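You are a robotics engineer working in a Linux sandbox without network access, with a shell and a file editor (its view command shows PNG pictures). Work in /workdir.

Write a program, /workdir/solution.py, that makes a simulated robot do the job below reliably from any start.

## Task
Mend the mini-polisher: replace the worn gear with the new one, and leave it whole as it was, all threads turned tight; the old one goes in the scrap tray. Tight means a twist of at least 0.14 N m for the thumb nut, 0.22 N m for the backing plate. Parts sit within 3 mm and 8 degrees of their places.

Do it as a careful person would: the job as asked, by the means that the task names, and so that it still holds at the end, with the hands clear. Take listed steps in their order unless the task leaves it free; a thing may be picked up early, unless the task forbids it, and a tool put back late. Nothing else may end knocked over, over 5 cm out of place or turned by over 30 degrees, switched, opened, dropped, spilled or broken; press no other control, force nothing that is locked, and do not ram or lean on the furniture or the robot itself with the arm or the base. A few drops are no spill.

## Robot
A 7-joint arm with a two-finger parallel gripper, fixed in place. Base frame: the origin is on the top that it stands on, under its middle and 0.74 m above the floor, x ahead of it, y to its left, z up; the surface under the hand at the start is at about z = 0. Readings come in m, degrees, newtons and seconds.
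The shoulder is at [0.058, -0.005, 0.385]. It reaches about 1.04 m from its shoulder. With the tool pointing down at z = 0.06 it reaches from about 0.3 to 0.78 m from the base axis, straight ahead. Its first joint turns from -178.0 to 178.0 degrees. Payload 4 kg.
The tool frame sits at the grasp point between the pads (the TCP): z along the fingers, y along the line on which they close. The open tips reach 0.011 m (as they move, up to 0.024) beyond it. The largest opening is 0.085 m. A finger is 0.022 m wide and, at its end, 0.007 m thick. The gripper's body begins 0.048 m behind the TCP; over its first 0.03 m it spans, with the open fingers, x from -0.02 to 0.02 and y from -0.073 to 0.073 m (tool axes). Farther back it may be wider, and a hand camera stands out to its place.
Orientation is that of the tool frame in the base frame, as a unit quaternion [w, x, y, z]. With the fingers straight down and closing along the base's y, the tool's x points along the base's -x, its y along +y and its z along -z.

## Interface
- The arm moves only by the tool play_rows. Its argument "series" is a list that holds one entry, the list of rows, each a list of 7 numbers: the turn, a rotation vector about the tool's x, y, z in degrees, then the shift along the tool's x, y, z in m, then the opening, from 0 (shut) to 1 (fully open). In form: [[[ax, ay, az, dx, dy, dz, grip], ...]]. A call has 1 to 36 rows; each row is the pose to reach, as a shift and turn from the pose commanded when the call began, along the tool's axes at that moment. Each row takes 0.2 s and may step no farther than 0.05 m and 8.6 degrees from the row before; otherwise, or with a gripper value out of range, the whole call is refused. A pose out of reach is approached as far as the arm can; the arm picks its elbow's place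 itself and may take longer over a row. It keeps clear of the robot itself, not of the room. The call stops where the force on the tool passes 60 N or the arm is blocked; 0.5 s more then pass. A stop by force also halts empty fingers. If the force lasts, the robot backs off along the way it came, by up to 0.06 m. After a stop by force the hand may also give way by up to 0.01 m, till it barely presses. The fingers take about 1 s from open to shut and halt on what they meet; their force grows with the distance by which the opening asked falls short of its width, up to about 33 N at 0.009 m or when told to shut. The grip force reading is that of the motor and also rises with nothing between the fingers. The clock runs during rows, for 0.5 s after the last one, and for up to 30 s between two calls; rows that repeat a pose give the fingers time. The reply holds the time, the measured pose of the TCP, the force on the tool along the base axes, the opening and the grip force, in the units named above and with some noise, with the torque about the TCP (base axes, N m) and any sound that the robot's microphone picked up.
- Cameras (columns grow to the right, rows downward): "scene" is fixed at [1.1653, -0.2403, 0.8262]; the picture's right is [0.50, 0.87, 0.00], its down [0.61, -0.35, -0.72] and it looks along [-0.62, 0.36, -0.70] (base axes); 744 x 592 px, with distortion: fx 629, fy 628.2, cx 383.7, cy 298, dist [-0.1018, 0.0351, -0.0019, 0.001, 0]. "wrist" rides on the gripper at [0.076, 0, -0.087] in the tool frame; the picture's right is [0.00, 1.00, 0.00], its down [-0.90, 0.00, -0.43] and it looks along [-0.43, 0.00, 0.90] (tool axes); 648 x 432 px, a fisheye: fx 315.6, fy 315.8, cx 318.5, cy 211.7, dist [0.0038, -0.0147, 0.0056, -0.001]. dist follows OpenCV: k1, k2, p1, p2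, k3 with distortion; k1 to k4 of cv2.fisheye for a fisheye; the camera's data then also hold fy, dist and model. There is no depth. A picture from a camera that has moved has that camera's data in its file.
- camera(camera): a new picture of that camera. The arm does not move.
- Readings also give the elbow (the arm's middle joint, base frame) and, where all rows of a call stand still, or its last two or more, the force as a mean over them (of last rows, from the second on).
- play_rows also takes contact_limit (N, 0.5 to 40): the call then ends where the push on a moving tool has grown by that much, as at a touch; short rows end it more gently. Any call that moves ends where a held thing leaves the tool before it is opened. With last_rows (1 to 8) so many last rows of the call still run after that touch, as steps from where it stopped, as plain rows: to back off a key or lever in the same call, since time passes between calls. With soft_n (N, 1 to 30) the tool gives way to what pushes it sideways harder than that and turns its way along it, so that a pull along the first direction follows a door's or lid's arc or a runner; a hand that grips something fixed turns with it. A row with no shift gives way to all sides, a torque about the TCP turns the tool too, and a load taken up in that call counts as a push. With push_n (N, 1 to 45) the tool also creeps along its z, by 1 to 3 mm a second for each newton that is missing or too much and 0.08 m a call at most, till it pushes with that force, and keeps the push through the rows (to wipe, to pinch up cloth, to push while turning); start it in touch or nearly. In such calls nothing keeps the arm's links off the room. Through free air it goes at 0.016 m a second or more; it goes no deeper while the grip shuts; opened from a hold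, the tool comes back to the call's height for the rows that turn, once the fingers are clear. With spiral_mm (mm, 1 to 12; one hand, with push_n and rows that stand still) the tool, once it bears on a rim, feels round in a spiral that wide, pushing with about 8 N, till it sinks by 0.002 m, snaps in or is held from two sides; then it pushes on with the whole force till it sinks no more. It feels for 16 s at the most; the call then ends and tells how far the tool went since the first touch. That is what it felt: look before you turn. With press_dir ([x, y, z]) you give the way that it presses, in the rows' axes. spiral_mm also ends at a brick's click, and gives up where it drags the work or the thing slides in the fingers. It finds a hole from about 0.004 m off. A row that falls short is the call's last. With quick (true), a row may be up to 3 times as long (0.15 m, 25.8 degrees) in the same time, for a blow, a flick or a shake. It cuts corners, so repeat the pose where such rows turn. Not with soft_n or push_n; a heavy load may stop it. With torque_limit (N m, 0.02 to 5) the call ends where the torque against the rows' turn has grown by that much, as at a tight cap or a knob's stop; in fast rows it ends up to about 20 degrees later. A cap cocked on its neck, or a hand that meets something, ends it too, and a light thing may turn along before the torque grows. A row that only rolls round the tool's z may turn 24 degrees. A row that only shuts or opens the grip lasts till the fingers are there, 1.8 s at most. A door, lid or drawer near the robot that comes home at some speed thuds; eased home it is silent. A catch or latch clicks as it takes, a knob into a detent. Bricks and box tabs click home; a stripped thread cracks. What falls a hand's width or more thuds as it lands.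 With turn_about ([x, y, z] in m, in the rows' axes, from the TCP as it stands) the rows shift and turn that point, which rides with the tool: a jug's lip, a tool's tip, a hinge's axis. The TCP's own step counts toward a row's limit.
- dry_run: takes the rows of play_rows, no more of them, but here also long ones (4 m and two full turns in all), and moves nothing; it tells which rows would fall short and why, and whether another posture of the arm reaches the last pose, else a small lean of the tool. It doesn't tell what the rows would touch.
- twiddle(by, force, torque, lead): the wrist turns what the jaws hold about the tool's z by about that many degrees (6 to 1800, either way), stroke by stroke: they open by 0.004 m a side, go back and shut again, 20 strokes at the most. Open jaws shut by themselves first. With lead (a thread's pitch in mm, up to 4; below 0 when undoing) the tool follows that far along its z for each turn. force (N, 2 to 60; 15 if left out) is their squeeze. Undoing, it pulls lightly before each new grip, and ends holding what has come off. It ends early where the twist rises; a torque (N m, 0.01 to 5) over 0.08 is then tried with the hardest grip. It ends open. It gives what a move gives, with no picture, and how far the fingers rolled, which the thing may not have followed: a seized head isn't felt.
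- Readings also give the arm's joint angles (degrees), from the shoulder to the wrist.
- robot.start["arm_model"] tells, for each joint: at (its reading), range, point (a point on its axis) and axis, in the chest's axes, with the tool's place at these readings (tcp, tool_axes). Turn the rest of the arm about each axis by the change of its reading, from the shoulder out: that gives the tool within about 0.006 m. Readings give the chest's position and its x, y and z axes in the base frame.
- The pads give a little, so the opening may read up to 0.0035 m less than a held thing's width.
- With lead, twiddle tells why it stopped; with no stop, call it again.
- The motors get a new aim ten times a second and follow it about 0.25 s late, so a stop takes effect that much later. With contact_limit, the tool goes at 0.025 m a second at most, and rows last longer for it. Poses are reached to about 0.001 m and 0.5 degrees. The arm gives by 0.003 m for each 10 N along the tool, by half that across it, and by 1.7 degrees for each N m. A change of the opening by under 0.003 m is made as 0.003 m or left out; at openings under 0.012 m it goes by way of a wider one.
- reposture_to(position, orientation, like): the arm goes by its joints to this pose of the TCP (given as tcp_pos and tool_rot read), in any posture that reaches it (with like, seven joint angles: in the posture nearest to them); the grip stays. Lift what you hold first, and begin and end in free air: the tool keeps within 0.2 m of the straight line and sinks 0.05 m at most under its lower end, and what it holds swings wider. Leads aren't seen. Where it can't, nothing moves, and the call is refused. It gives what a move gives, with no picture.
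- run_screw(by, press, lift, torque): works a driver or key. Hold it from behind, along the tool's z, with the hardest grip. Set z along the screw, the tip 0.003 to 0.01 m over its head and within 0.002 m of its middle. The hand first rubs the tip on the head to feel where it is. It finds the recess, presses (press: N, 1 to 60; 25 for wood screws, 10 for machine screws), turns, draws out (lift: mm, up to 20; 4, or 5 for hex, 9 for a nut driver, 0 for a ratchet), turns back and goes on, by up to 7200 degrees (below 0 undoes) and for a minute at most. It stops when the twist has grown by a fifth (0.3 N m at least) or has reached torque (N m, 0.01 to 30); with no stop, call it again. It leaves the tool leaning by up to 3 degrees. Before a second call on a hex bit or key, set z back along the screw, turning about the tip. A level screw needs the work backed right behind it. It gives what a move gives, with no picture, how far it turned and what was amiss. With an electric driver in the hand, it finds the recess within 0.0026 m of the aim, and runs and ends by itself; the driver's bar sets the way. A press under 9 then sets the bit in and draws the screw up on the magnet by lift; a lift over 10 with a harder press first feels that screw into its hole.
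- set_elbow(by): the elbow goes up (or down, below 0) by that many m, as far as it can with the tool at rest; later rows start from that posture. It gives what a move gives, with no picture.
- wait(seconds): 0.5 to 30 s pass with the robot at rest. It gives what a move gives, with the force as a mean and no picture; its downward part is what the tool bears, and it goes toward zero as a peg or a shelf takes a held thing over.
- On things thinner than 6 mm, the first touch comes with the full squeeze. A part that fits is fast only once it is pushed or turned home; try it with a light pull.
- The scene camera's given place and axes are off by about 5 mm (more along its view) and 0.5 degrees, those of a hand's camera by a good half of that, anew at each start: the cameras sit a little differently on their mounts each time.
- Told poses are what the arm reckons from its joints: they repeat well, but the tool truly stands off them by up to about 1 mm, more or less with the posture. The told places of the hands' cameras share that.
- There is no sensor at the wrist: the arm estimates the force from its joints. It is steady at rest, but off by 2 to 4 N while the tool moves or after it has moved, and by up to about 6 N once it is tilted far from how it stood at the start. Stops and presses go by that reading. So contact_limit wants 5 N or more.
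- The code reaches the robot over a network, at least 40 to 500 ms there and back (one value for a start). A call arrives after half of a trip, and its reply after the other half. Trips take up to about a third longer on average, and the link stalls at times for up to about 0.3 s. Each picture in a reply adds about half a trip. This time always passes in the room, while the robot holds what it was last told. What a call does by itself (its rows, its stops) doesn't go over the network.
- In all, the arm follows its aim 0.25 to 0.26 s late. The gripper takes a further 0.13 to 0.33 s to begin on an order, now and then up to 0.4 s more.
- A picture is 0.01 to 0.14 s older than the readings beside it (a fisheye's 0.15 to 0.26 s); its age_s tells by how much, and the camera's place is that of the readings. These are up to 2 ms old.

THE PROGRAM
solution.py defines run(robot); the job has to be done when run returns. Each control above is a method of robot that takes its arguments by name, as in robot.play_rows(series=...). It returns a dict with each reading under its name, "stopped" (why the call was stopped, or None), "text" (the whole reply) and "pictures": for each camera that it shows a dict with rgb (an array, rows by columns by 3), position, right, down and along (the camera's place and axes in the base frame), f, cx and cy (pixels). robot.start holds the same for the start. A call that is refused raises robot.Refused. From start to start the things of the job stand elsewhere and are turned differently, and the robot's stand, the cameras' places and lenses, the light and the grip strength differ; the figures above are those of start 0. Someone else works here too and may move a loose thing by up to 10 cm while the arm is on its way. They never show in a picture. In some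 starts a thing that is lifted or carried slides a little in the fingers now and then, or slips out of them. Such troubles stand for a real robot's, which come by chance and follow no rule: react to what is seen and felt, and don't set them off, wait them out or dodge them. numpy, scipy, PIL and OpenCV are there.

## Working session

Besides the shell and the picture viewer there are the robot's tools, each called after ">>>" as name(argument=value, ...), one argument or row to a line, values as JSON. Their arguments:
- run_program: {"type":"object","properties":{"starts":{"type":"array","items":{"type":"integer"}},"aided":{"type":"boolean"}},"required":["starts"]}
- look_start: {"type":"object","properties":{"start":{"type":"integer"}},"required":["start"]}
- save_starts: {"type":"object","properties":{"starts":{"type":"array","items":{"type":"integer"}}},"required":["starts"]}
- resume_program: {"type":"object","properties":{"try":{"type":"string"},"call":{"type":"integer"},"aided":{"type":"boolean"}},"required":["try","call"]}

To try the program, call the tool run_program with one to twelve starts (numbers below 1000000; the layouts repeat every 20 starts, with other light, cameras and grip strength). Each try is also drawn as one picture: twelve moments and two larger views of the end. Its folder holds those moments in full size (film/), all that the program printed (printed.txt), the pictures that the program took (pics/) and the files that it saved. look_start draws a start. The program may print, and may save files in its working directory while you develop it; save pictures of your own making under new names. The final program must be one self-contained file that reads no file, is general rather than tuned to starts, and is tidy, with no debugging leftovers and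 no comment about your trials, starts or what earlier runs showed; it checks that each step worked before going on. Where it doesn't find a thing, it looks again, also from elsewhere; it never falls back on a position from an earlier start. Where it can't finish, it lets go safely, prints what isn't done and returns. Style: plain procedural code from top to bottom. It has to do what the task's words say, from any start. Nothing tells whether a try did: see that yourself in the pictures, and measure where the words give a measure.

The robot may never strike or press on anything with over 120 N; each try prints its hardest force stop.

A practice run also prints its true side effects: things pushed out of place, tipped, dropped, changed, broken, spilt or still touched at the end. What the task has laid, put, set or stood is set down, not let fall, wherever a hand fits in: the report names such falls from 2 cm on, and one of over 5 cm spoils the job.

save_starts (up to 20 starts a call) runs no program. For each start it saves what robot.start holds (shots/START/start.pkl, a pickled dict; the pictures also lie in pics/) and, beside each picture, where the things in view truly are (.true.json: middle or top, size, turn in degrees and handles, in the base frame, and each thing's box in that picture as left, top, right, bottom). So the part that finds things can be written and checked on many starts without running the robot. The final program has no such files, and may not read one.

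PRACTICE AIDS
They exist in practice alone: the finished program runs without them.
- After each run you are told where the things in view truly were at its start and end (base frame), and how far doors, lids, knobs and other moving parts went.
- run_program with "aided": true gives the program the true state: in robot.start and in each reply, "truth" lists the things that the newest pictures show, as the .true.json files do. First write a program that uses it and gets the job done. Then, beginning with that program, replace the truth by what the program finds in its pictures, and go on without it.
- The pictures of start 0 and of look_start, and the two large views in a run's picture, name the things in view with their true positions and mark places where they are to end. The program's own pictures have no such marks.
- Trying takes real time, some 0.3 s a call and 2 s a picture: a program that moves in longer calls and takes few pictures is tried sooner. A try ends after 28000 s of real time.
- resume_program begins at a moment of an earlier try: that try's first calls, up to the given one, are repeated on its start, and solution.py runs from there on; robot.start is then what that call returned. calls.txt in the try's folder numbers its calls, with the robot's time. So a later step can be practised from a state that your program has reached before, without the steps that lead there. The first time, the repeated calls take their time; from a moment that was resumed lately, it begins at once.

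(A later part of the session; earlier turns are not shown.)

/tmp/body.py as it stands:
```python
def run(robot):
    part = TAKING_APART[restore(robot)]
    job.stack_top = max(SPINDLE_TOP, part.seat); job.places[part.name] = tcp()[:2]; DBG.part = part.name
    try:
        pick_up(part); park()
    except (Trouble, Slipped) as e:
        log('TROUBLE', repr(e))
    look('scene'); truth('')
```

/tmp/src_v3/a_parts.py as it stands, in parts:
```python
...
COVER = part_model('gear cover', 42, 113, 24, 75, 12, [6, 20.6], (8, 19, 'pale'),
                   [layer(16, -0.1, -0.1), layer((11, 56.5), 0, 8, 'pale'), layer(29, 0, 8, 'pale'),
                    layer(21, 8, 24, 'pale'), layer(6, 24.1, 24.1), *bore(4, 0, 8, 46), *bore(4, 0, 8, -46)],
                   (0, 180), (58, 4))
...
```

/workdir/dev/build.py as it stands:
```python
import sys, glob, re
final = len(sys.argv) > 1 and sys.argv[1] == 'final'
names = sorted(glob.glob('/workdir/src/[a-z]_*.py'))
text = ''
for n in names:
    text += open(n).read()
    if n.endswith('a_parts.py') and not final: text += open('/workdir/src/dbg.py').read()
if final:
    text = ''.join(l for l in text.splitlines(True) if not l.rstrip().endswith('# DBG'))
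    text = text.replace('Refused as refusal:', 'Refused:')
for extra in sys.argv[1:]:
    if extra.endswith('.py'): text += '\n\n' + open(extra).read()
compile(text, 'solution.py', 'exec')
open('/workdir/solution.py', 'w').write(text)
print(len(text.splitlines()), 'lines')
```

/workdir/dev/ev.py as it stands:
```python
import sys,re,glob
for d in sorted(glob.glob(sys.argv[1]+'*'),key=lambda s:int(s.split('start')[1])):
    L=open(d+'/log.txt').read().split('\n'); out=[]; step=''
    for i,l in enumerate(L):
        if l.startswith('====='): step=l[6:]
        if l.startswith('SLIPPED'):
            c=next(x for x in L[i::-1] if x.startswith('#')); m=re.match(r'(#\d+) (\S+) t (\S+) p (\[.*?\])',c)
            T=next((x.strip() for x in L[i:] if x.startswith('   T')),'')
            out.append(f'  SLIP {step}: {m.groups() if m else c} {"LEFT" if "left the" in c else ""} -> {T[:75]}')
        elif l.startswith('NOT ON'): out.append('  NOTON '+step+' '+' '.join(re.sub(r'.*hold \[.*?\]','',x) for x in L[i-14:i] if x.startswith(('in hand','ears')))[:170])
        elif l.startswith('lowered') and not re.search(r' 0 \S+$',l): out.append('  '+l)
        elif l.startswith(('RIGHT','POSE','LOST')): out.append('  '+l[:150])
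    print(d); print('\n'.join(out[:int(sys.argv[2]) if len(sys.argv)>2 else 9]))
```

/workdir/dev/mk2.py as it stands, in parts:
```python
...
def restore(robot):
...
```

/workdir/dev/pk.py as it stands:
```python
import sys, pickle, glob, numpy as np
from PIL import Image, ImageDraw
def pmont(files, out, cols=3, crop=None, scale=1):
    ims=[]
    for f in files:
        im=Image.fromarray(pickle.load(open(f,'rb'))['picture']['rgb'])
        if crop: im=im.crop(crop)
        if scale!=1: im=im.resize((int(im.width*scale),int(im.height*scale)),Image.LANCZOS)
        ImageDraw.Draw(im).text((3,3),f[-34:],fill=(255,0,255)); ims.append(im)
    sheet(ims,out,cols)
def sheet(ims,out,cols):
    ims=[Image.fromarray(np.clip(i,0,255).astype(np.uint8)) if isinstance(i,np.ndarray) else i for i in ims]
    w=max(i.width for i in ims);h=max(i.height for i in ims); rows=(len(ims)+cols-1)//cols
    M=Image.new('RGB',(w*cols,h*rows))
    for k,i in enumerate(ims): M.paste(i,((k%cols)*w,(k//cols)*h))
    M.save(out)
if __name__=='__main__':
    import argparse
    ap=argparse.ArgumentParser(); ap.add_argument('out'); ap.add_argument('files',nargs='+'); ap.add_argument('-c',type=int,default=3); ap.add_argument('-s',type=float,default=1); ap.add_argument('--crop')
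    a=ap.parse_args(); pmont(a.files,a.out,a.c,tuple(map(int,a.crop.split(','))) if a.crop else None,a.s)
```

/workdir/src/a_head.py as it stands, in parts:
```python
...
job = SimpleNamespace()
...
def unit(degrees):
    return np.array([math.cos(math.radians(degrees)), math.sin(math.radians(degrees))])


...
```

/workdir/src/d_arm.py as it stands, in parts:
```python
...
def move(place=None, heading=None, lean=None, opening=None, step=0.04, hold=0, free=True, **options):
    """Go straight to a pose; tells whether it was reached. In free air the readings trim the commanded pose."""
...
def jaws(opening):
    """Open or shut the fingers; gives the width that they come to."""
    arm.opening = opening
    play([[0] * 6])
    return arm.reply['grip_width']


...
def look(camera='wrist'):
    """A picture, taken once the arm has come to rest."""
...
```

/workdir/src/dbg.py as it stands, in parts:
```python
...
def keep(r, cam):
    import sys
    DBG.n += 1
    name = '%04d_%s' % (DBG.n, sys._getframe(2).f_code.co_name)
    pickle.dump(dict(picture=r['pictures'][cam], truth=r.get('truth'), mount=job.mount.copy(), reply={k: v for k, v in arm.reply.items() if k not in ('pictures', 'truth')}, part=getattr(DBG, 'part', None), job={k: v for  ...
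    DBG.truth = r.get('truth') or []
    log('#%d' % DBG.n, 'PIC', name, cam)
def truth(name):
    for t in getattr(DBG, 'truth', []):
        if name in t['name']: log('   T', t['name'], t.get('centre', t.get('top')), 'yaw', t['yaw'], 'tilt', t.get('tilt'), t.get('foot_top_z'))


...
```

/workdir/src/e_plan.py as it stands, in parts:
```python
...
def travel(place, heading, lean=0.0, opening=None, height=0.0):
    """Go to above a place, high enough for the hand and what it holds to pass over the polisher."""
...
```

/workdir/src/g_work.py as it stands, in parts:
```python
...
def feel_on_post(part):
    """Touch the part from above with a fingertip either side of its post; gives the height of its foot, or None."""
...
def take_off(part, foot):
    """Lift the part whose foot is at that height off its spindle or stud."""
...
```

>>> run_program(
  starts=[100,101,102,103,104,105,106,107,108,109,110,111],
  aided=false,
)

```text
start 100: the program ran to its end; ended at 1137 s after 641 calls; force stops 0; side effects: none; picture: runs/039_start100/film.png
truly, at the start (base frame, m): new gear middle [0.313, 0.261, 0.011], turned 82.0 degrees; gear cover middle [0.49, 0.14, 0.087], turned 0.0 degrees; grease seal middle [0.49, 0.14, 0.103], turned 0.0 degrees; dust collar middle [0.49, 0.14, 0.113], turned 0.0 degrees; foam pad middle [0.49, 0.14, 0.154], turned 0.0 degrees; thumb nut middle [0.49, 0.094, 0.096], turned 0.0 degrees; thumb nut middle [0.49, 0.186, 0.096], turned 0.0 degrees; backing plate middle [0.49, 0.14, 0.13], turned 0.0 degrees; scrap tray top [0.855, 0.21, 0.004], turned 0.0 degrees
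truly, at the end (base frame, m): gear cover middle [0.49, 0.14, 0.087], turned 0.0 degrees; grease seal middle [0.49, 0.141, 0.103], turned 90.0 degrees; dust collar middle [0.491, 0.14, 0.113], turned 0.0 degrees; foam pad middle [0.49, 0.14, 0.153], turned -13.0 degrees; thumb nut middle [0.49, 0.094, 0.096], turned -139.0 degrees; thumb nut middle [0.49, 0.186, 0.096], turned 23.0 degrees; backing plate middle [0.49, 0.14, 0.13], turned 110.0 degrees; worn gear middle [0.838, 0.208, 0.015], turned 15.0 degrees; scrap tray top [0.855, 0.21, 0.004], turned 0.0 degrees; leaflet middle [0.586, 0.409, 0.133], turned 2.0 degrees
The new gear is in, the polisher is whole and tight, and the worn gear is in the scrap tray.

start 101: the program ran to its end; ended at 1267 s after 696 calls; force stops 0; side effects: none; picture: runs/039_start101/film.png
truly, at the start (base frame, m): new gear middle [0.584, 0.441, 0.011], turned -116.0 degrees; gear cover middle [0.39, 0.24, 0.087], turned 0.0 degrees; grease seal middle [0.39, 0.24, 0.103], turned 0.0 degrees; dust collar middle [0.39, 0.24, 0.113], turned 0.0 degrees; foam pad middle [0.39, 0.24, 0.154], turned 0.0 degrees; thumb nut middle [0.39, 0.194, 0.096], turned 0.0 degrees; thumb nut middle [0.39, 0.286, 0.096], turned 0.0 degrees; backing plate middle [0.39, 0.24, 0.13], turned 0.0 degrees; scrap tray top [0.755, 0.31, 0.004], turned 0.0 degrees; leaflet middle [0.292, 0.538, 0.133], turned 13.0 degrees
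truly, at the end (base frame, m): gear cover middle [0.39, 0.241, 0.087], turned 0.0 degrees; grease seal middle [0.391, 0.24, 0.103], turned 105.0 degrees; dust collar middle [0.391, 0.24, 0.113], turned 0.0 degrees; foam pad middle [0.39, 0.239, 0.153], turned -11.0 degrees; thumb nut middle [0.39, 0.194, 0.096], turned -110.0 degrees; thumb nut middle [0.39, 0.286, 0.096], turned -106.0 degrees; backing plate middle [0.39, 0.24, 0.13], turned 139.0 degrees; worn gear middle [0.74, 0.306, 0.015], turned 24.0 degrees; scrap tray top [0.755, 0.31, 0.004], turned 0.0 degrees; leaflet middle [0.292, 0.538, 0.133], turned 13.0 degrees
The new gear is in, the polisher is whole and tight, and the worn gear is in the scrap tray.

start 102: the program ran to its end; ended at 1454 s after 662 calls; force stops 0; side effects: none; picture: runs/039_start102/film.png
truly, at the start (base frame, m): new gear middle [0.361, 0.396, 0.011], turned -33.0 degrees; gear cover middle [0.39, 0.29, 0.087], turned 0.0 degrees; grease seal middle [0.39, 0.29, 0.103], turned 0.0 degrees; dust collar middle [0.39, 0.29, 0.113], turned 0.0 degrees; foam pad middle [0.39, 0.29, 0.154], turned 0.0 degrees; thumb nut middle [0.39, 0.244, 0.096], turned 0.0 degrees; thumb nut middle [0.39, 0.336, 0.096], turned 0.0 degrees; backing plate middle [0.39, 0.29, 0.13], turned 0.0 degrees; scrap tray top [0.755, 0.36, 0.004], turned 0.0 degrees
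truly, at the end (base frame, m): gear cover middle [0.39, 0.291, 0.087], turned 0.0 degrees; grease seal middle [0.391, 0.29, 0.103], turned 0.0 degrees; dust collar middle [0.39, 0.291, 0.113], turned 0.0 degrees; foam pad middle [0.389, 0.29, 0.153], turned 0.0 degrees; thumb nut middle [0.39, 0.244, 0.096], turned 148.0 degrees; thumb nut middle [0.39, 0.336, 0.096], turned -70.0 degrees; backing plate middle [0.39, 0.29, 0.13], turned 158.0 degrees; worn gear middle [0.739, 0.356, 0.015], turned 20.0 degrees; scrap tray top [0.755, 0.36, 0.004], turned 0.0 degrees; leaflet middle [0.374, 0.561, 0.133], turned 4.0 degrees
The new gear is in, the polisher is whole and tight, and the worn gear is in the scrap tray.

start 103: the program ran to its end; ended at 1210 s after 655 calls; force stops 0; side effects: none; picture: runs/039_start103/film.png
truly, at the start (base frame, m): new gear middle [0.309, -0.028, 0.011], turned -80.0 degrees; gear cover middle [0.49, 0.19, 0.087], turned 0.0 degrees; grease seal middle [0.49, 0.19, 0.103], turned 0.0 degrees; dust collar middle [0.49, 0.19, 0.113], turned 0.0 degrees; foam pad middle [0.49, 0.19, 0.154], turned 0.0 degrees; thumb nut middle [0.49, 0.144, 0.096], turned 0.0 degrees; thumb nut middle [0.49, 0.236, 0.096], turned 0.0 degrees; backing plate middle [0.49, 0.19, 0.13], turned 0.0 degrees; scrap tray top [0.855, 0.26, 0.004], turned 0.0 degrees
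truly, at the end (base frame, m): gear cover middle [0.49, 0.19, 0.087], turned 0.0 degrees; grease seal middle [0.49, 0.191, 0.103], turned 5.0 degrees; dust collar middle [0.49, 0.19, 0.113], turned 1.0 degrees; foam pad middle [0.489, 0.19, 0.153], turned 0.0 degrees; thumb nut middle [0.49, 0.144, 0.096], turned -127.0 degrees; thumb nut middle [0.49, 0.236, 0.096], turned -105.0 degrees; backing plate middle [0.49, 0.19, 0.13], turned 133.0 degrees; worn gear middle [0.834, 0.255, 0.015], turned 19.0 degrees; scrap tray top [0.855, 0.26, 0.004], turned 0.0 degrees; leaflet middle [0.487, 0.485, 0.133], turned 3.0 degrees
The new gear is in, the polisher is whole and tight, and the worn gear is in the scrap tray.

start 104: the program ran to its end; ended at 1290 s after 675 calls; force stops 0; side effects: none; picture: runs/039_start104/film.png
truly, at the start (base frame, m): new gear middle [0.389, -0.019, 0.011], turned -38.0 degrees; gear cover middle [0.49, 0.09, 0.087], turned 0.0 degrees; grease seal middle [0.49, 0.09, 0.103], turned 0.0 degrees; dust collar middle [0.49, 0.09, 0.113], turned 0.0 degrees; foam pad middle [0.49, 0.09, 0.154], turned 0.0 degrees; thumb nut middle [0.49, 0.044, 0.096], turned 0.0 degrees; thumb nut middle [0.49, 0.136, 0.096], turned 0.0 degrees; backing plate middle [0.49, 0.09, 0.13], turned 0.0 degrees; scrap tray top [0.855, 0.16, 0.004], turned 0.0 degrees
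truly, at the end (base frame, m): gear cover middle [0.49, 0.09, 0.087], turned 0.0 degrees; grease seal middle [0.49, 0.09, 0.103], turned 3.0 degrees; dust collar middle [0.49, 0.09, 0.113], turned 15.0 degrees; foam pad middle [0.49, 0.09, 0.153], turned 0.0 degrees; thumb nut middle [0.49, 0.044, 0.096], turned -126.0 degrees; thumb nut middle [0.49, 0.136, 0.096], turned -127.0 degrees; backing plate middle [0.49, 0.09, 0.13], turned 125.0 degrees; worn gear middle [0.836, 0.157, 0.015], turned 11.0 degrees; scrap tray top [0.855, 0.16, 0.004], turned 0.0 degrees; leaflet middle [0.493, 0.351, 0.133], turned 0.0 degrees
The new gear is in, the polisher is whole and tight, and the worn gear is in the scrap tray.

start 105: the program ran to its end; ended at 1242 s after 685 calls; force stops 0; side effects: none; picture: runs/039_start105/film.png
truly, at the start (base frame, m): new gear middle [0.076, -0.263, 0.011], turned -5.0 degrees; gear cover middle [0.19, -0.49, 0.087], turned -90.0 degrees; grease seal middle [0.19, -0.49, 0.103], turned -90.0 degrees; dust collar middle [0.19, -0.49, 0.113], turned -90.0 degrees; foam pad middle [0.19, -0.49, 0.154], turned -90.0 degrees; thumb nut middle [0.144, -0.49, 0.096], turned -90.0 degrees; thumb nut middle [0.236, -0.49, 0.096], turned -90.0 degrees; backing plate middle [0.19, -0.49, 0.13], turned -90.0 degrees; scrap tray top [0.26, -0.855, 0.004], turned -90.0 degrees; leaflet middle [0.454, -0.415, 0.133], turned -96.0 degrees
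truly, at the end (base frame, m): gear cover middle [0.19, -0.49, 0.087], turned -90.0 degrees; grease seal middle [0.19, -0.491, 0.103], turned -89.0 degrees; dust collar middle [0.189, -0.49, 0.113], turned -90.0 degrees; foam pad middle [0.189, -0.49, 0.153], turned -109.0 degrees; thumb nut middle [0.144, -0.49, 0.096], turned 131.0 degrees; thumb nut middle [0.236, -0.49, 0.096], turned 87.0 degrees; backing plate middle [0.19, -0.49, 0.13], turned 20.0 degrees; worn gear middle [0.256, -0.835, 0.015], turned -78.0 degrees; scrap tray top [0.26, -0.855, 0.004], turned -90.0 degrees; leaflet middle [0.454, -0.415, 0.133], turned -96.0 degrees
The new gear is in, the polisher is whole and tight, and the worn gear is in the scrap tray.

start 106: the program ran to its end; ended at 605 s after 340 calls; force stops 1, the hardest at 60 N; side effects: none; picture: runs/039_start106/film.png
truly, at the start (base frame, m): new gear middle [0.138, -0.244, 0.011], turned -85.0 degrees; gear cover middle [0.14, -0.44, 0.087], turned -90.0 degrees; grease seal middle [0.14, -0.44, 0.103], turned -90.0 degrees; dust collar middle [0.14, -0.44, 0.113], turned -90.0 degrees; foam pad middle [0.14, -0.44, 0.154], turned -90.0 degrees; thumb nut middle [0.094, -0.44, 0.096], turned -90.0 degrees; thumb nut middle [0.186, -0.44, 0.096], turned -90.0 degrees; backing plate middle [0.14, -0.44, 0.13], turned -90.0 degrees; scrap tray top [0.21, -0.805, 0.004], turned -90.0 degrees
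truly, at the end (base frame, m): new gear middle [0.138, -0.244, 0.011], turned -85.0 degrees; ball bearing middle [0.14, -0.441, 0.09], turned -90.0 degrees; gear cover middle [0.139, -0.434, 0.118], turned -79.0 degrees; grease seal middle [-0.026, -0.607, 0.004], turned -90.0 degrees; dust collar middle [-0.028, -0.355, 0.006], turned -90.0 degrees; foam pad middle [-0.041, -0.44, 0.011], turned -82.0 degrees; thumb nut middle [-0.092, -0.369, 0.013], turned 110.0 degrees; thumb nut middle [-0.109, -0.48, 0.013], turned 106.0 degrees; backing plate middle [-0.038, -0.53, 0.012], turned 1.0 degrees; worn gear middle [0.14, -0.44, 0.074], turned -90.0 degrees; scrap tray top [0.21, -0.805, 0.004], turned -90.0 degrees; leaflet middle [0.387, -0.469, 0.133], turned -93.0 degrees
Stopped: the gear cover keeps slipping from the fingers. Not done: take off the gear cover; take off the ball bearing; take off the worn gear; fit the new gear; fit the ball bearing; fit the gear cover; fit the left thumb nut; fit the right thumb nut; fit the grease seal; fit the dust collar; fit the backing plate; fit the foam pad

start 107: the program ran to its end; ended at 1274 s after 704 calls; force stops 0; side effects: none; picture: runs/039_start107/film.png
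truly, at the start (base frame, m): new gear middle [0.398, 0.061, 0.011], turned 160.0 degrees; gear cover middle [0.39, 0.19, 0.087], turned 0.0 degrees; grease seal middle [0.39, 0.19, 0.103], turned 0.0 degrees; dust collar middle [0.39, 0.19, 0.113], turned 0.0 degrees; foam pad middle [0.39, 0.19, 0.154], turned 0.0 degrees; thumb nut middle [0.39, 0.144, 0.096], turned 0.0 degrees; thumb nut middle [0.39, 0.236, 0.096], turned 0.0 degrees; backing plate middle [0.39, 0.19, 0.13], turned 0.0 degrees; scrap tray top [0.755, 0.26, 0.004], turned 0.0 degrees
truly, at the end (base frame, m): gear cover middle [0.39, 0.19, 0.087], turned 0.0 degrees; grease seal middle [0.391, 0.19, 0.103], turned -16.0 degrees; dust collar middle [0.39, 0.19, 0.113], turned 0.0 degrees; foam pad middle [0.389, 0.19, 0.153], turned 0.0 degrees; thumb nut middle [0.39, 0.144, 0.096], turned -24.0 degrees; thumb nut middle [0.39, 0.236, 0.096], turned -122.0 degrees; backing plate middle [0.39, 0.19, 0.13], turned 131.0 degrees; worn gear middle [0.74, 0.257, 0.015], turned 21.0 degrees; scrap tray top [0.755, 0.26, 0.004], turned 0.0 degrees; leaflet middle [0.444, 0.437, 0.133], turned 20.0 degrees
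The new gear is in, the polisher is whole and tight, and the worn gear is in the scrap tray.

start 108: the program ran to its end; ended at 1305 s after 644 calls; force stops 0; side effects: none; picture: runs/039_start108/film.png
truly, at the start (base frame, m): new gear middle [0.314, 0.447, 0.011], turned 143.0 degrees; gear cover middle [0.34, 0.29, 0.087], turned 0.0 degrees; grease seal middle [0.34, 0.29, 0.103], turned 0.0 degrees; dust collar middle [0.34, 0.29, 0.113], turned 0.0 degrees; foam pad middle [0.34, 0.29, 0.154], turned 0.0 degrees; thumb nut middle [0.34, 0.244, 0.096], turned 0.0 degrees; thumb nut middle [0.34, 0.336, 0.096], turned 0.0 degrees; backing plate middle [0.34, 0.29, 0.13], turned 0.0 degrees; scrap tray top [0.705, 0.36, 0.004], turned 0.0 degrees; leaflet middle [0.353, 0.615, 0.133], turned 1.0 degrees
truly, at the end (base frame, m): gear cover middle [0.34, 0.29, 0.087], turned 0.0 degrees; grease seal middle [0.34, 0.291, 0.103], turned 21.0 degrees; dust collar middle [0.341, 0.29, 0.113], turned 0.0 degrees; foam pad middle [0.34, 0.29, 0.153], turned -13.0 degrees; thumb nut middle [0.34, 0.244, 0.096], turned -114.0 degrees; thumb nut middle [0.34, 0.336, 0.096], turned 18.0 degrees; backing plate middle [0.34, 0.29, 0.13], turned 139.0 degrees; worn gear middle [0.692, 0.356, 0.015], turned 29.0 degrees; scrap tray top [0.705, 0.36, 0.004], turned 0.0 degrees; leaflet middle [0.353, 0.615, 0.133], turned 1.0 degrees
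The new gear is in, the polisher is whole and tight, and the worn gear is in the scrap tray.

start 109: the program ran to its end; ended at 1411 s after 653 calls; force stops 0; side effects: none; picture: runs/039_start109/film.png
truly, at the start (base frame, m): new gear middle [0.176, 0.254, 0.011], turned 81.0 degrees; gear cover middle [0.39, 0.19, 0.087], turned 0.0 degrees; grease seal middle [0.39, 0.19, 0.103], turned 0.0 degrees; dust collar middle [0.39, 0.19, 0.113], turned 0.0 degrees; foam pad middle [0.39, 0.19, 0.154], turned 0.0 degrees; thumb nut middle [0.39, 0.144, 0.096], turned 0.0 degrees; thumb nut middle [0.39, 0.236, 0.096], turned 0.0 degrees; backing plate middle [0.39, 0.19, 0.13], turned 0.0 degrees; scrap tray top [0.755, 0.26, 0.004], turned 0.0 degrees
truly, at the end (base frame, m): gear cover middle [0.391, 0.19, 0.087], turned 0.0 degrees; grease seal middle [0.391, 0.19, 0.103], turned 26.0 degrees; dust collar middle [0.391, 0.19, 0.113], turned 0.0 degrees; foam pad middle [0.39, 0.19, 0.153], turned 0.0 degrees; thumb nut middle [0.39, 0.144, 0.096], turned -101.0 degrees; thumb nut middle [0.39, 0.236, 0.096], turned -133.0 degrees; backing plate middle [0.39, 0.19, 0.13], turned 141.0 degrees; worn gear middle [0.739, 0.257, 0.015], turned 23.0 degrees; scrap tray top [0.755, 0.26, 0.004], turned 0.0 degrees; leaflet middle [0.496, 0.522, 0.133], turned -7.0 degrees
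The new gear is in, the polisher is whole and tight, and the worn gear is in the scrap tray.

start 110: the program ran to its end; ended at 1249 s after 695 calls; force stops 0; side effects: none; picture: runs/039_start110/film.png
truly, at the start (base frame, m): new gear middle [0.222, 0.203, 0.011], turned -88.0 degrees; gear cover middle [0.44, 0.19, 0.087], turned 0.0 degrees; grease seal middle [0.44, 0.19, 0.103], turned 0.0 degrees; dust collar middle [0.44, 0.19, 0.113], turned 0.0 degrees; foam pad middle [0.44, 0.19, 0.154], turned 0.0 degrees; thumb nut middle [0.44, 0.144, 0.096], turned 0.0 degrees; thumb nut middle [0.44, 0.236, 0.096], turned 0.0 degrees; backing plate middle [0.44, 0.19, 0.13], turned 0.0 degrees; scrap tray top [0.805, 0.26, 0.004], turned 0.0 degrees
truly, at the end (base frame, m): gear cover middle [0.44, 0.191, 0.087], turned 0.0 degrees; grease seal middle [0.44, 0.19, 0.103], turned 90.0 degrees; dust collar middle [0.44, 0.191, 0.113], turned 0.0 degrees; foam pad middle [0.439, 0.19, 0.153], turned -30.0 degrees; thumb nut middle [0.44, 0.144, 0.096], turned -42.0 degrees; thumb nut middle [0.44, 0.236, 0.096], turned -104.0 degrees; backing plate middle [0.44, 0.19, 0.13], turned 139.0 degrees; worn gear middle [0.788, 0.258, 0.015], turned 19.0 degrees; scrap tray top [0.805, 0.26, 0.004], turned 0.0 degrees; leaflet middle [0.371, 0.473, 0.133], turned 17.0 degrees
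The new gear is in, the polisher is whole and tight, and the worn gear is in the scrap tray.

start 111: the program ran to its end; ended at 1203 s after 642 calls; force stops 0; side effects: none; picture: runs/039_start111/film.png
truly, at the start (base frame, m): new gear middle [0.24, 0.234, 0.011], turned 157.0 degrees; gear cover middle [0.44, 0.29, 0.087], turned 0.0 degrees; grease seal middle [0.44, 0.29, 0.103], turned 0.0 degrees; dust collar middle [0.44, 0.29, 0.113], turned 0.0 degrees; foam pad middle [0.44, 0.29, 0.154], turned 0.0 degrees; thumb nut middle [0.44, 0.244, 0.096], turned 0.0 degrees; thumb nut middle [0.44, 0.336, 0.096], turned 0.0 degrees; backing plate middle [0.44, 0.29, 0.13], turned 0.0 degrees; scrap tray top [0.805, 0.36, 0.004], turned 0.0 degrees; leaflet middle [0.425, 0.583, 0.133], turned -13.0 degrees
truly, at the end (base frame, m): gear cover middle [0.44, 0.29, 0.087], turned 0.0 degrees; grease seal middle [0.44, 0.291, 0.103], turned 90.0 degrees; dust collar middle [0.44, 0.29, 0.113], turned 0.0 degrees; foam pad middle [0.439, 0.29, 0.153], turned 59.0 degrees; thumb nut middle [0.44, 0.244, 0.096], turned -123.0 degrees; thumb nut middle [0.44, 0.336, 0.096], turned -109.0 degrees; backing plate middle [0.44, 0.29, 0.13], turned 143.0 degrees; worn gear middle [0.787, 0.355, 0.015], turned 27.0 degrees; scrap tray top [0.805, 0.36, 0.004], turned 0.0 degrees; leaflet middle [0.425, 0.583, 0.133], turned -13.0 degrees
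The new gear is in, the polisher is whole and tight, and the worn gear is in the scrap tray.
```

```bash
cd /workdir && ls runs/039_start106 runs/039_start106/pics runs/039_start106/film | head -80; sed -n '225,345p' runs/039_start106/calls.txt | cut -c1-230
```

```text
runs/039_start106:
calls.txt
film
film.png
pics
printed.txt
solution.py

runs/039_start106/film:
00_0s.png
01_22s.png
02_55s.png
03_78s.png
04_101s.png
05_146s.png
06_183s.png
07_265s.png
08_333s.png
09_418s.png
10_574s.png
11_605s.png

runs/039_start106/pics:
000_scene.json
000_scene.png
000_wrist.json
000_wrist.png
005_wrist.json
005_wrist.png
008_wrist.json
008_wrist.png
013_wrist.json
013_wrist.png
017_wrist.json
017_wrist.png
023_wrist.json
023_wrist.png
029_wrist.json
029_wrist.png
032_wrist.json
032_wrist.png
036_wrist.json
036_wrist.png
038_scene.json
038_scene.png
044_wrist.json
044_wrist.png
062_wrist.json
062_wrist.png
068_wrist.json
068_wrist.png
086_wrist.json
086_wrist.png
124_wrist.json
124_wrist.png
142_wrist.json
142_wrist.png
169_wrist.json
169_wrist.png
225_wrist.json
225_wrist.png
278_wrist.json
278_wrist.png
225 430.2 s play_rows
226 431.0 s play_rows
227 434.0 s play_rows
228 435.9 s play_rows
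229 439.1 s play_rows
230 440.1 s play_rows
231 440.9 s play_rows
232 443.5 s play_rows
233 447.1 s play_rows
234 447.9 s play_rows
235 449.0 s wait
236 449.1 s camera
237 451.2 s play_rows
238 453.0 s play_rows
239 454.6 s play_rows
240 456.5 s play_rows
241 458.8 s play_rows
242 460.6 s play_rows
243 463.0 s play_rows
244 465.0 s play_rows
245 466.2 s play_rows
246 468.5 s play_rows
247 469.7 s play_rows
248 470.6 s play_rows
249 471.4 s play_rows
250 473.3 s play_rows
251 474.6 s play_rows
252 475.4 s play_rows
253 477.0 s play_rows
254 479.2 s play_rows
255 481.3 s play_rows
256 482.1 s play_rows
257 483.8 s play_rows
258 485.4 s play_rows
259 486.6 s play_rows
260 488.6 s play_rows
261 489.8 s play_rows
262 490.6 s play_rows
263 491.4 s play_rows
264 493.2 s play_rows
265 494.6 s play_rows
266 495.4 s play_rows
267 497.0 s play_rows
268 502.6 s play_rows
269 505.6 s play_rows
270 506.4 s play_rows
271 508.0 s play_rows
272 509.4 s play_rows
273 510.6 s play_rows
274 512.8 s play_rows
275 514.0 s play_rows
276 514.8 s play_rows
277 515.6 s play_rows
278 517.4 s play_rows
279 518.8 s play_rows
280 519.6 s play_rows
281 521.2 s play_rows
282 523.1 s play_rows
283 525.0 s play_rows
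284 525.8 s play_rows
285 527.4 s play_rows
286 528.8 s play_rows
287 530.0 s play_rows
288 532.1 s play_rows
289 533.3 s play_rows
290 534.1 s play_rows
291 534.9 s play_rows
292 536.6 s play_rows
293 538.0 s play_rows
294 538.8 s play_rows
295 540.4 s play_rows
296 542.3 s play_rows
297 544.1 s play_rows
298 544.9 s play_rows
299 546.6 s play_rows
300 548.2 s play_rows
301 549.4 s play_rows
302 551.5 s play_rows
303 552.7 s play_rows
304 553.5 s play_rows
305 554.3 s play_rows
306 556.1 s play_rows
307 557.7 s play_rows
308 558.5 s play_rows
309 560.1 s play_rows
310 562.3 s play_rows
311 563.9 s play_rows
312 564.7 s play_rows
313 566.4 s play_rows
314 568.0 s play_rows
315 569.2 s play_rows
316 571.3 s play_rows
317 572.5 s play_rows
318 573.3 s play_rows
319 574.3 s play_rows
320 576.0 s play_rows
321 577.6 s play_rows
322 578.4 s play_rows
323 580.0 s play_rows
324 582.2 s play_rows
325 584.0 s play_rows
326 584.8 s play_rows
327 586.6 s play_rows
328 587.9 s play_rows
329 589.1 s play_rows
330 591.7 s play_rows
331 592.9 s play_rows
332 593.7 s play_rows
333 594.5 s play_rows
334 596.3 s play_rows
335 597.7 s play_rows
336 598.5 s play_rows
337 600.1 s play_rows
338 602.0 s play_rows
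339 603.8 s play_rows
340 605.4 s play_rows
```

View /workdir/runs/039_start106/film.png

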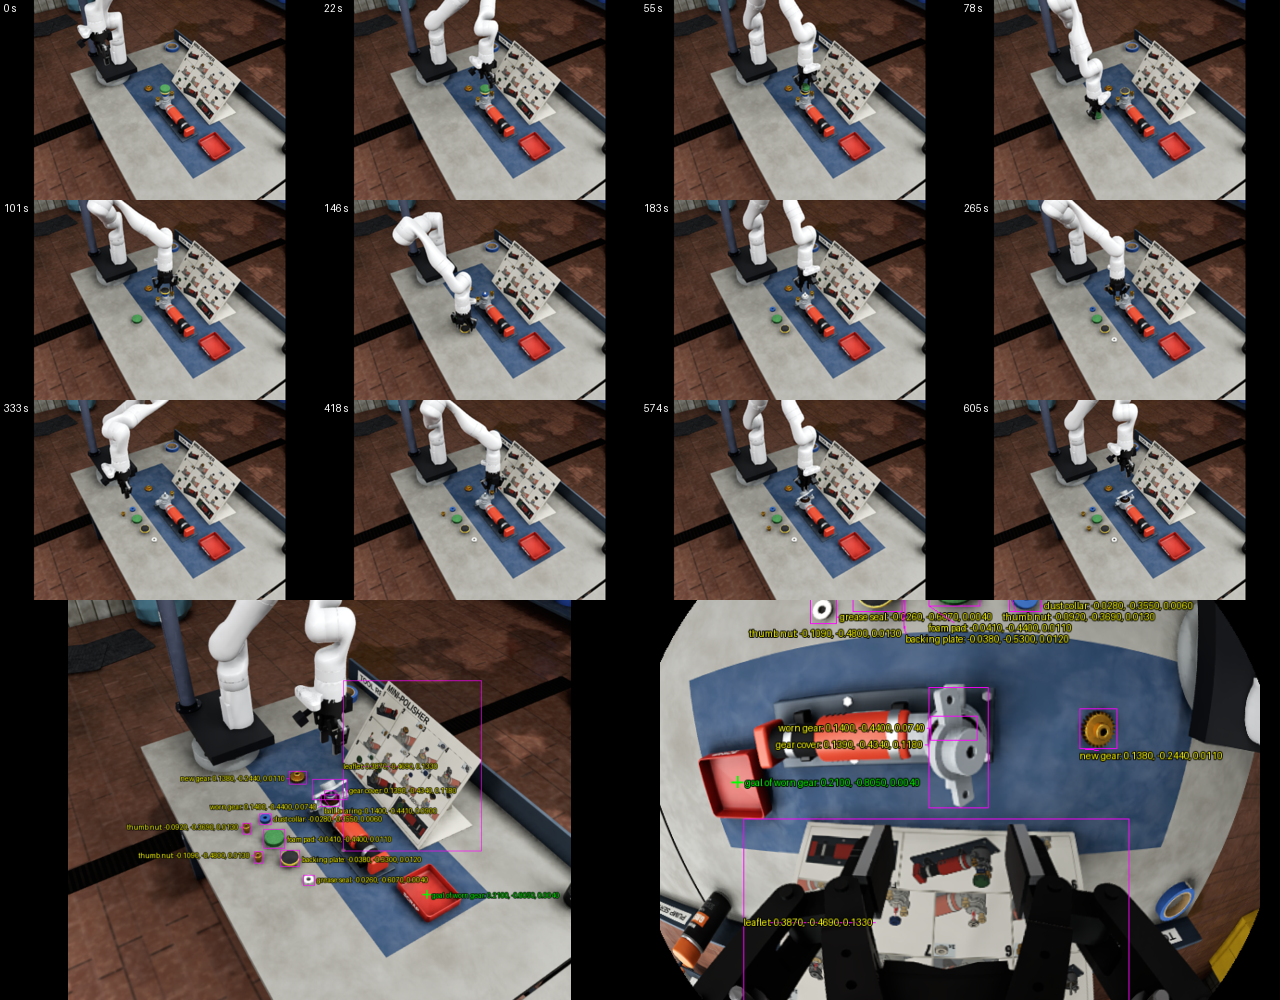

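```bash
cd /workdir && python3 dev/build.py && sed -n '185,232p' runs/039_start106/calls.txt | tr '\n' ';'
```

```text
1540 lines
185 330.5 s play_rows;186 331.8 s play_rows;187 332.9 s wait;188 333.0 s camera;189 335.4 s play_rows;190 336.2 s play_rows;191 337.8 s play_rows;192 339.2 s play_rows;193 343.8 s play_rows;194 345.0 s play_rows;195 349.5 s play_rows;196 351.1 s play_rows;197 355.6 s play_rows;198 356.8 s play_rows;199 361.4 s play_rows;200 362.8 s play_rows;201 367.3 s play_rows;202 368.7 s play_rows;203 373.2 s play_rows;204 374.6 s play_rows;205 379.1 s play_rows;206 380.4 s play_rows;207 384.9 s play_rows;208 386.3 s play_rows;209 390.8 s play_rows;210 391.8 s play_rows;211 396.3 s play_rows;212 397.7 s play_rows;213 402.2 s play_rows;214 403.4 s play_rows;215 407.9 s play_rows;216 409.3 s play_rows;217 413.9 s play_rows;218 415.1 s play_rows;219 415.9 s play_rows;220 417.5 s play_rows;221 422.0 s play_rows;222 423.4 s play_rows;223 428.0 s play_rows;224 429.2 s play_rows;225 430.2 s play_rows;226 431.0 s play_rows;227 434.0 s play_rows;228 435.9 s play_rows;229 439.1 s play_rows;230 440.1 s play_rows;231 440.9 s play_rows;232 443.5 s play_rows;
```

>>> run_program(
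  starts=[106],
  aided=true,
)

```text
start 106: the program ran to its end; ended at 1547 s after 921 calls; force stops 0; side effects: none; picture: runs/040_start106/film.png
truly, at the start (base frame, m): new gear middle [0.138, -0.244, 0.011], turned -85.0 degrees; gear cover middle [0.14, -0.44, 0.087], turned -90.0 degrees; grease seal middle [0.14, -0.44, 0.103], turned -90.0 degrees; dust collar middle [0.14, -0.44, 0.113], turned -90.0 degrees; foam pad middle [0.14, -0.44, 0.154], turned -90.0 degrees; thumb nut middle [0.094, -0.44, 0.096], turned -90.0 degrees; thumb nut middle [0.186, -0.44, 0.096], turned -90.0 degrees; backing plate middle [0.14, -0.44, 0.13], turned -90.0 degrees; scrap tray top [0.21, -0.805, 0.004], turned -90.0 degrees
truly, at the end (base frame, m): gear cover middle [0.14, -0.441, 0.087], turned -90.0 degrees; grease seal middle [0.14, -0.44, 0.103], turned 0.0 degrees; dust collar middle [0.14, -0.44, 0.113], turned -90.0 degrees; foam pad middle [0.14, -0.439, 0.153], turned -79.0 degrees; thumb nut middle [0.094, -0.44, 0.096], turned -176.0 degrees; thumb nut middle [0.186, -0.44, 0.096], turned -87.0 degrees; backing plate middle [0.14, -0.44, 0.13], turned 32.0 degrees; worn gear middle [0.209, -0.791, 0.015], turned -80.0 degrees; scrap tray top [0.21, -0.805, 0.004], turned -90.0 degrees; leaflet middle [0.427, -0.471, 0.133], turned -87.0 degrees
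The new gear is in, the polisher is whole and tight, and the worn gear is in the scrap tray.
```

```bash
cd /workdir && python3 dev/ev.py runs/040 20; grep -A14 "===== take off the gear cover" runs/040_start106/log.txt | cut -c1-220; sed -n '236,275p' runs/039_start106/calls.txt | tr '\n' ';'; head -5 runs/039_start106/calls.txt
```

```text
runs/040_start106
  SLIP take off the foam pad: ('#44', 'move<travel<set_down', '56.8', '[0.0218, -0.4406, 0.1829]') LEFT -> T foam pad [0.033, -0.498, 0.011] yaw 30.0 tilt 180 [0.0, 0.022]
  POSE foam pad [ 0.033  -0.4982  0.011 ] tilt 180 dir 0 lift 0.0 score 0.8138
  RIGHT pose [0.022, -0.501, 0.025, -165.0, -50.0] cost [np.float64(19.9)]
  RIGHT pose [-0.092, -0.397, 0.035, -48.824, 60.0] cost [np.float64(19.5)]
  RIGHT released at tilt 70.0 [-0.08   -0.4107]
  SLIP take off the left thumb nut: ('#280', 'move<travel<set_down', '520.6', '[0.1814, -0.4398, 0.1835]') LEFT -> T thumb nut [-0.108, -0.463, 0.013] yaw 110.0 tilt 0 [0.0, 0.026]
  POSE left thumb nut [ 0.2684 -0.5504  0.0137] tilt 176 dir 82 lift 0.0 score 0.7168
  RIGHT pose [0.273, -0.551, 0.028, -8.0, -15.0] cost [np.float64(40.6)]
  RIGHT pose [-0.141, -0.322, 0.023, -45.138, 60.0] cost [np.float64(40.6)]
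  SLIP take off the left thumb nut: ('#352', 'move<<genexpr><swing_down', '610.7', '[0.2723, -0.5503, 0.2006]') LEFT -> T thumb nut [-0.108, -0.463, 0.013] yaw 110.0 tilt 0 [0.0, 0.026]
  POSE left thumb nut [ 0.2659 -0.6015  0.0108] tilt 83 dir -104 lift 0.0 score 0.5282
  RIGHT pose [0.264, -0.608, 0.028, -104.03, 0.0] cost [np.float64(5.7)]
  RIGHT pose [-0.14, -0.322, 0.03, -45.138, 60.0] cost [np.float64(8.1)]
  RIGHT released at tilt 23.0171 [-0.132  -0.3307]
  NOTON fit the gear cover  [([-0.37, 0.29], 0.85, 0.8)] ears -258.4044 101.2841  [([0.69, 0.32], 0.74, 0.61)] ears -188.6497 -179.8854
  NOTON fit the gear cover  [([-0.21, 0.42], 0.8, 0.74)] ears -118.4701 -118.6621  [([-0.68, 0.16], 0.72, 0.7)] ears -185.0204 -179.8854
===== take off the gear cover
#433 move<travel<take_off t 729.9 p [0.1401, -0.4399, 0.1698] a -179.9 F [0.0, -1.9, 1.4] Tz -0.02 w 0.0524 gf 0.0 J [-36, 84, -41] 
#434 move<take_off<remove t 731.7 p [0.1407, -0.4401, 0.1282] a -179.9 F [-2.3, -2.2, 2.1] Tz 0.11 w 0.0524 gf 0.1 J [-36, 81, -39] 
#435 move<descend<take_off t 733.3 p [0.1407, -0.4407, 0.1103] a -179.9 F [0.5, -0.6, 2.5] Tz 0.16 w 0.0524 gf 0.0 J [-37, 79, -39] 
#436 jaws<grip<take_off t 735.2 p [0.1407, -0.4407, 0.1105] a -179.9 F [0.72, -0.96, 2.75] Tz 0.12 w 0.0421 gf 42.6 J [-37, 79, -39] 
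#437 move<take_off<remove t 737.4 p [0.1405, -0.44, 0.1802] a -179.9 F [-1.6, -0.8, -1.5] Tz -0.26 w 0.0421 gf 43.0 J [-35, 85, -42] 
park gear cover [-0.104  -0.5727] 0.0302
#438 roll<travel<set_down t 738.9 p [0.1406, -0.4401, 0.18] a 130.3 F [-0.7, -2.1, 0.7] Tz 0.03 w 0.0421 gf 42.8 J [-35, 92, -89] 
#439 move<travel<set_down t 740.9 p [-0.1034, -0.573, 0.1806] a 104.8 F [1.3, -2.0, 1.6] Tz -0.07 w 0.0421 gf 42.2 J [-75, 87, -109] 
#440 move<set_down<park t 742.1 p [-0.1032, -0.5735, 0.0665] a 104.8 F [0.4, -2.0, -0.9] Tz 0.03 w 0.0421 gf 42.5 J [-75, 82, -107] 
#441 move<descend<set_down t 745.4 p [-0.1029, -0.5743, 0.0354] a 105.0 F [0.4, -1.5, 0.2] Tz 0.03 w 0.0421 gf 42.7 J [-75, 79, -107] stopped in row 14: the force on the tool changed by as much as was asked; the commande
#442 jaws<let_go<set_down t 746.6 p [-0.103, -0.5743, 0.0353] a 105.0 F [-0.04, -1.6, 0.02] Tz 0.01 w 0.0521 gf 0.2 J [-75, 79, -107] 
#443 move<set_down<park t 748.2 p [-0.1041, -0.5736, 0.0748] a 105.0 F [-0.2, -3.2, 1.7] Tz -0.01 w 0.0521 gf 0.1 J [-75, 80, -107] 
#444 move<travel<look_at t 750.1 p [-0.1037, -0.5731, 0.2798] a 105.0 F [1.4, -1.5, -0.5] Tz -0.04 w 0.0521 gf 0.0 J [-76, 90, -112] 
#445 roll<travel<look_at t 751.7 p [-0.1036, -0.574, 0.2803] a -179.7 F [0.4, -0.2, 0.5] Tz -0.14 w 0.0521 gf 0.2 J [-88, 39, -56] 
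236 449.1 s camera;237 451.2 s play_rows;238 453.0 s play_rows;239 454.6 s play_rows;240 456.5 s play_rows;241 458.8 s play_rows;242 460.6 s play_rows;243 463.0 s play_rows;244 465.0 s play_rows;245 466.2 s play_rows;246 468.5 s play_rows;247 469.7 s play_rows;248 470.6 s play_rows;249 471.4 s play_rows;250 473.3 s play_rows;251 474.6 s play_rows;252 475.4 s play_rows;253 477.0 s play_rows;254 479.2 s play_rows;255 481.3 s play_rows;256 482.1 s play_rows;257 483.8 s play_rows;258 485.4 s play_rows;259 486.6 s play_rows;260 488.6 s play_rows;261 489.8 s play_rows;262 490.6 s play_rows;263 491.4 s play_rows;264 493.2 s play_rows;265 494.6 s play_rows;266 495.4 s play_rows;267 497.0 s play_rows;268 502.6 s play_rows;269 505.6 s play_rows;270 506.4 s play_rows;271 508.0 s play_rows;272 509.4 s play_rows;273 510.6 s play_rows;274 512.8 s play_rows;275 514.0 s play_rows;1 2.1 s play_rows
2 4.5 s play_rows
3 5.6 s wait
4 5.7 s camera
5 7.2 s play_rows
```

```bash
cd /workdir && ls dev; cat dev/mk2.py; cat runs/039_start106/pics/005_wrist.json; ls runs/039_start106/pics | tail -8; ls runs | tr '\n' ' ' | cut -c1-1500
```

```text
base.py
build.py
c1.py
cal0.npy
cal19.pkl
e1.py
e2.py
e3.py
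e4.py
ed.py
ev.py
f1.py
f2.py
f3.py
g.sh
lay.py
lib.py
m1.py
mk.py
mk2.py
mont.py
pk.py
r.sh
t.py
t1.py
t2.py
t3.py
t4.py
t5.py
t6.py
t7.py
t8.py
v0.py
"""python3 dev/mk2.py body.py RUN:STATE:CALL ... : harness that picks its job state by the robot's clock"""
import sys,base64,subprocess
body=sys.argv[1]; table={}
for spec in sys.argv[2:]:
    run,idx,call=spec.split(':')
    t=float(open(f'/workdir/runs/{run}/calls.txt').read().split('\n')[int(call)-1].split()[1])
    table[t]=(int(idx),base64.b64encode(open(f'/workdir/runs/{run}/state{int(idx):02d}.pk','rb').read()).decode())
open('/tmp/harness.py','w').write(f'''
TABLE={table!r}
def restore(robot):
    import base64
    idx, blob = TABLE[min(TABLE, key=lambda t: abs(t - robot.start['clock']))]
    s = pickle.loads(base64.b64decode(blob))
    vars(job).update(s['job']); job.hold = None
    vars(arm).update(s['arm']); arm.robot, arm.reply = robot, robot.start
    arm.heading = outward(tcp()) + robot.start['joint angles'][6]; resync(); arm.samples = 5
    arm.opening = robot.start['grip_width']
    return idx
'''+open(body).read())
subprocess.run(['python3','/workdir/dev/build.py','/tmp/harness.py'])
{"position": [0.1384, -0.5201, 0.4174], "right": [-0.9993, 0.0363, 0.0005], "down": [0.033, 0.9034, 0.4274], "along": [0.0151, 0.4272, -0.9041], "f": 315.6, "cx": 318.5, "cy": 211.7, "fy": 315.8, "dist": [0.0038, -0.0147, 0.0056, -0.001], "model": "fisheye", "age_s": 0.21}142_wrist.json
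142_wrist.png
169_wrist.json
169_wrist.png
225_wrist.json
225_wrist.png
278_wrist.json
278_wrist.png
002_start0 003_start0 004_start0 005_start0 006_start0 007_start0 008_start0 009_start0 010_start0 011_start0 012_start0 013_start0 014_start0 015_start0 016_start0 017_start0 018_start0 019_start0 019_start1 019_start11 019_start13 019_start14 019_start16 019_start17 019_start3 019_start5 019_start6 019_start7 019_start8 020_start0 020_start8 021_start1 021_start14 021_start3 021_start5 022_start10 022_start11 022_start12 022_start13 022_start15 022_start16 022_start17 022_start2 022_start4 022_start6 022_start7 022_start9 023_start13 024_start13 025_start9 026_start9 027_start1 027_start13 027_start14 027_start15 027_start23 027_start28 027_start30 027_start5 028_start9 029_start9 030_start9 031_start9 032_start9 033_start14 033_start6 033_start9 034_start6 035_start14 036_start9 037_start40 037_start41 037_start42 037_start43 037_start45 037_start46 037_start48 037_start49 037_start51 037_start54 037_start58 037_start59 038_start40 038_start44 038_start47 038_start50 038_start52 038_start53 038_start55 038_start56 038_start57 038_start60 038_start63 038_start65 039_start100 039_start101 039_start102 039_start103 039_start104 039_start105 039_start106 039_start107 039_start108 039_start109 039_start110 039_start111 040_start106 
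```

```bash
cd /workdir && cat > /tmp/b1.py <<'E'
def run(robot):
    print(robot.start['text'])
    restore(robot)
    r = robot.camera(camera='wrist'); keep2(r, 'wrist')
    print([ (t['name'], t.get('centre'), t['yaw'], t.get('tilt')) for t in r['truth'] if 'cover' in t['name']])
    jaws(0.052)
    move([*job.spindle, 0.2])
    for turn in (0, 90, -90):
        travel(job.spindle - 0.06 * unit(job.heading + turn), job.heading + turn, height=0.22)
        look(); truth('cover')
def keep2(r, cam):
    keep(r, cam)
E
cp runs/040_start106/state07.pk runs/039_start106/state07.pk && python3 dev/mk2.py /tmp/b1.py 039_start106:7:241
```

```text
1565 lines
```

>>> resume_program(
  try="039_start106",
  call=241,
  aided=true,
)

```text
start 106: the program ran to its end; ended at 476 s after 16 calls; force stops 0; side effects: none; picture: runs/041_start106/film.png
truly, at the start (base frame, m): new gear middle [0.138, -0.244, 0.011], turned -85.0 degrees; gear cover middle [0.14, -0.44, 0.087], turned -90.0 degrees; grease seal middle [0.14, -0.44, 0.103], turned -90.0 degrees; dust collar middle [0.14, -0.44, 0.113], turned -90.0 degrees; foam pad middle [0.14, -0.44, 0.154], turned -90.0 degrees; thumb nut middle [0.094, -0.44, 0.096], turned -90.0 degrees; thumb nut middle [0.186, -0.44, 0.096], turned -90.0 degrees; backing plate middle [0.14, -0.44, 0.13], turned -90.0 degrees; scrap tray top [0.21, -0.805, 0.004], turned -90.0 degrees
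truly, at the end (base frame, m): new gear middle [0.138, -0.244, 0.011], turned -85.0 degrees; ball bearing middle [0.14, -0.44, 0.09], turned -90.0 degrees; gear cover middle [0.141, -0.436, 0.122], turned -85.0 degrees; grease seal middle [-0.026, -0.607, 0.004], turned -90.0 degrees; dust collar middle [-0.028, -0.355, 0.006], turned -90.0 degrees; foam pad middle [-0.041, -0.44, 0.011], turned -82.0 degrees; thumb nut middle [-0.092, -0.369, 0.013], turned 110.0 degrees; thumb nut middle [-0.109, -0.48, 0.013], turned 106.0 degrees; backing plate middle [-0.038, -0.53, 0.012], turned 1.0 degrees; worn gear middle [0.14, -0.44, 0.074], turned -90.0 degrees; scrap tray top [0.21, -0.805, 0.004], turned -90.0 degrees; leaflet middle [0.387, -0.469, 0.133], turned -93.0 degrees; scrap tray middle [0.21, -0.805, 0.015], turned -90.0 degrees
clock: 458.8
tcp_pos: [0.1406, -0.4404, 0.18]
tool_rot: [0.001, 0.0, 1.0, 0.0]
force: [0.7, -1.6, -1.5]
wrist_torque: [0.25, -0.01, -0.1]
grip_width: 0.0316
grip_force: 0.0
joint angles: [-39.3, 53.4, 69.3, 105.7, -56.6, 64.4, -49.8]
elbow: [0.318, -0.2239, 0.6309]
joints allow a turn about the tool's z of: [130.0, -330.0]
chest position: [0.0002, -0.0, 0.3849]
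chest axes: [[1.0, 0.0, 0.0], [0.0, 1.0, 0.0], [0.0, 0.0, 1.0]]
stopped in row 8: the held thing left the tool; the commanded pose is now the measured one
[('gear cover', [0.141, -0.436, 0.122], -85.0, 21)]
```

```bash
cd /workdir && cat runs/041_start106/log.txt | cut -c1-200; python3 dev/pk.py /tmp/a.png runs/041_start106/*.pkl -c 2 -s 1.2; cat > /tmp/b1.py <<'E'
def run(robot):
    restore(robot)
    part = COVER
    jaws(0.052)
    for attempt in range(2):
        try:
            foot = feel_on_post(part)
            r = robot.camera(camera='wrist'); keep2(r, 'wrist'); truth('cover')
            take_off(part, foot)
            break
        except Slipped:
            log('SLIPPED')
            r = robot.camera(camera='wrist'); keep2(r, 'wrist'); truth('cover')
            jaws(0.052)
def keep2(r, cam):
    keep(r, cam)
E
python3 dev/mk2.py /tmp/b1.py 039_start106:7:241
```

```text
#1 PIC 0001_run wrist
#2 jaws t 460.5 p [0.1406, -0.4404, 0.1799] a -180.0 F [0.65, -1.56, -1.51] Tz -0.1 w 0.0524 gf 0.1 J [-39, 69, -50] 
#3 move t 461.3 p [0.1392, -0.4409, 0.2] a 180.0 F [-1.3, -0.8, -1.3] Tz -0.28 w 0.0524 gf 0.1 J [-39, 71, -51] 
#4 move<travel t 462.3 p [0.1398, -0.4404, 0.2202] a 180.0 F [-1.6, -0.2, 0.1] Tz -0.22 w 0.0524 gf 0.1 J [-38, 72, -53] 
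#5 roll<travel t 464.3 p [0.1394, -0.4411, 0.2201] a -90.2 F [0.0, -2.8, 0.7] Tz 0.02 w 0.0524 gf 0.1 J [-77, 5, -7] 
#6 move<travel t 465.4 p [0.1398, -0.3809, 0.2199] a -89.8 F [0.6, -1.6, 2.8] Tz -0.08 w 0.0524 gf 0.1 J [-75, 5, -8] 
#8 PIC 0008_run wrist
   T gear cover [0.141, -0.436, 0.122] yaw -85.0 tilt 22 [0.095, 0.149]
#9 roll<travel t 468.4 p [0.1394, -0.3815, 0.2201] a 0.2 F [-0.5, -2.2, 1.4] Tz -0.06 w 0.0524 gf 0.0 J [-119, -64, 34] 
#10 move<travel t 469.6 p [0.0798, -0.4416, 0.2203] a 0.1 F [-0.2, -1.3, 1.9] Tz -0.06 w 0.0524 gf 0.1 J [-125, -63, 45] 
#12 PIC 0012_run wrist
   T gear cover [0.141, -0.436, 0.122] yaw -85.0 tilt 22 [0.095, 0.149]
#13 roll<travel t 473.5 p [0.0809, -0.4408, 0.2207] a 179.8 F [0.0, -3.4, 1.3] Tz -0.12 w 0.0524 gf 0.1 J [-47, 66, -50] 
#14 move<travel t 474.9 p [0.2002, -0.4403, 0.2202] a 180.0 F [-0.7, -2.7, -0.2] Tz 0.04 w 0.0524 gf 0.0 J [-34, 66, -65] 
#16 PIC 0016_run wrist
   T gear cover [0.141, -0.436, 0.122] yaw -85.0 tilt 22 [0.095, 0.149]
1569 lines
```

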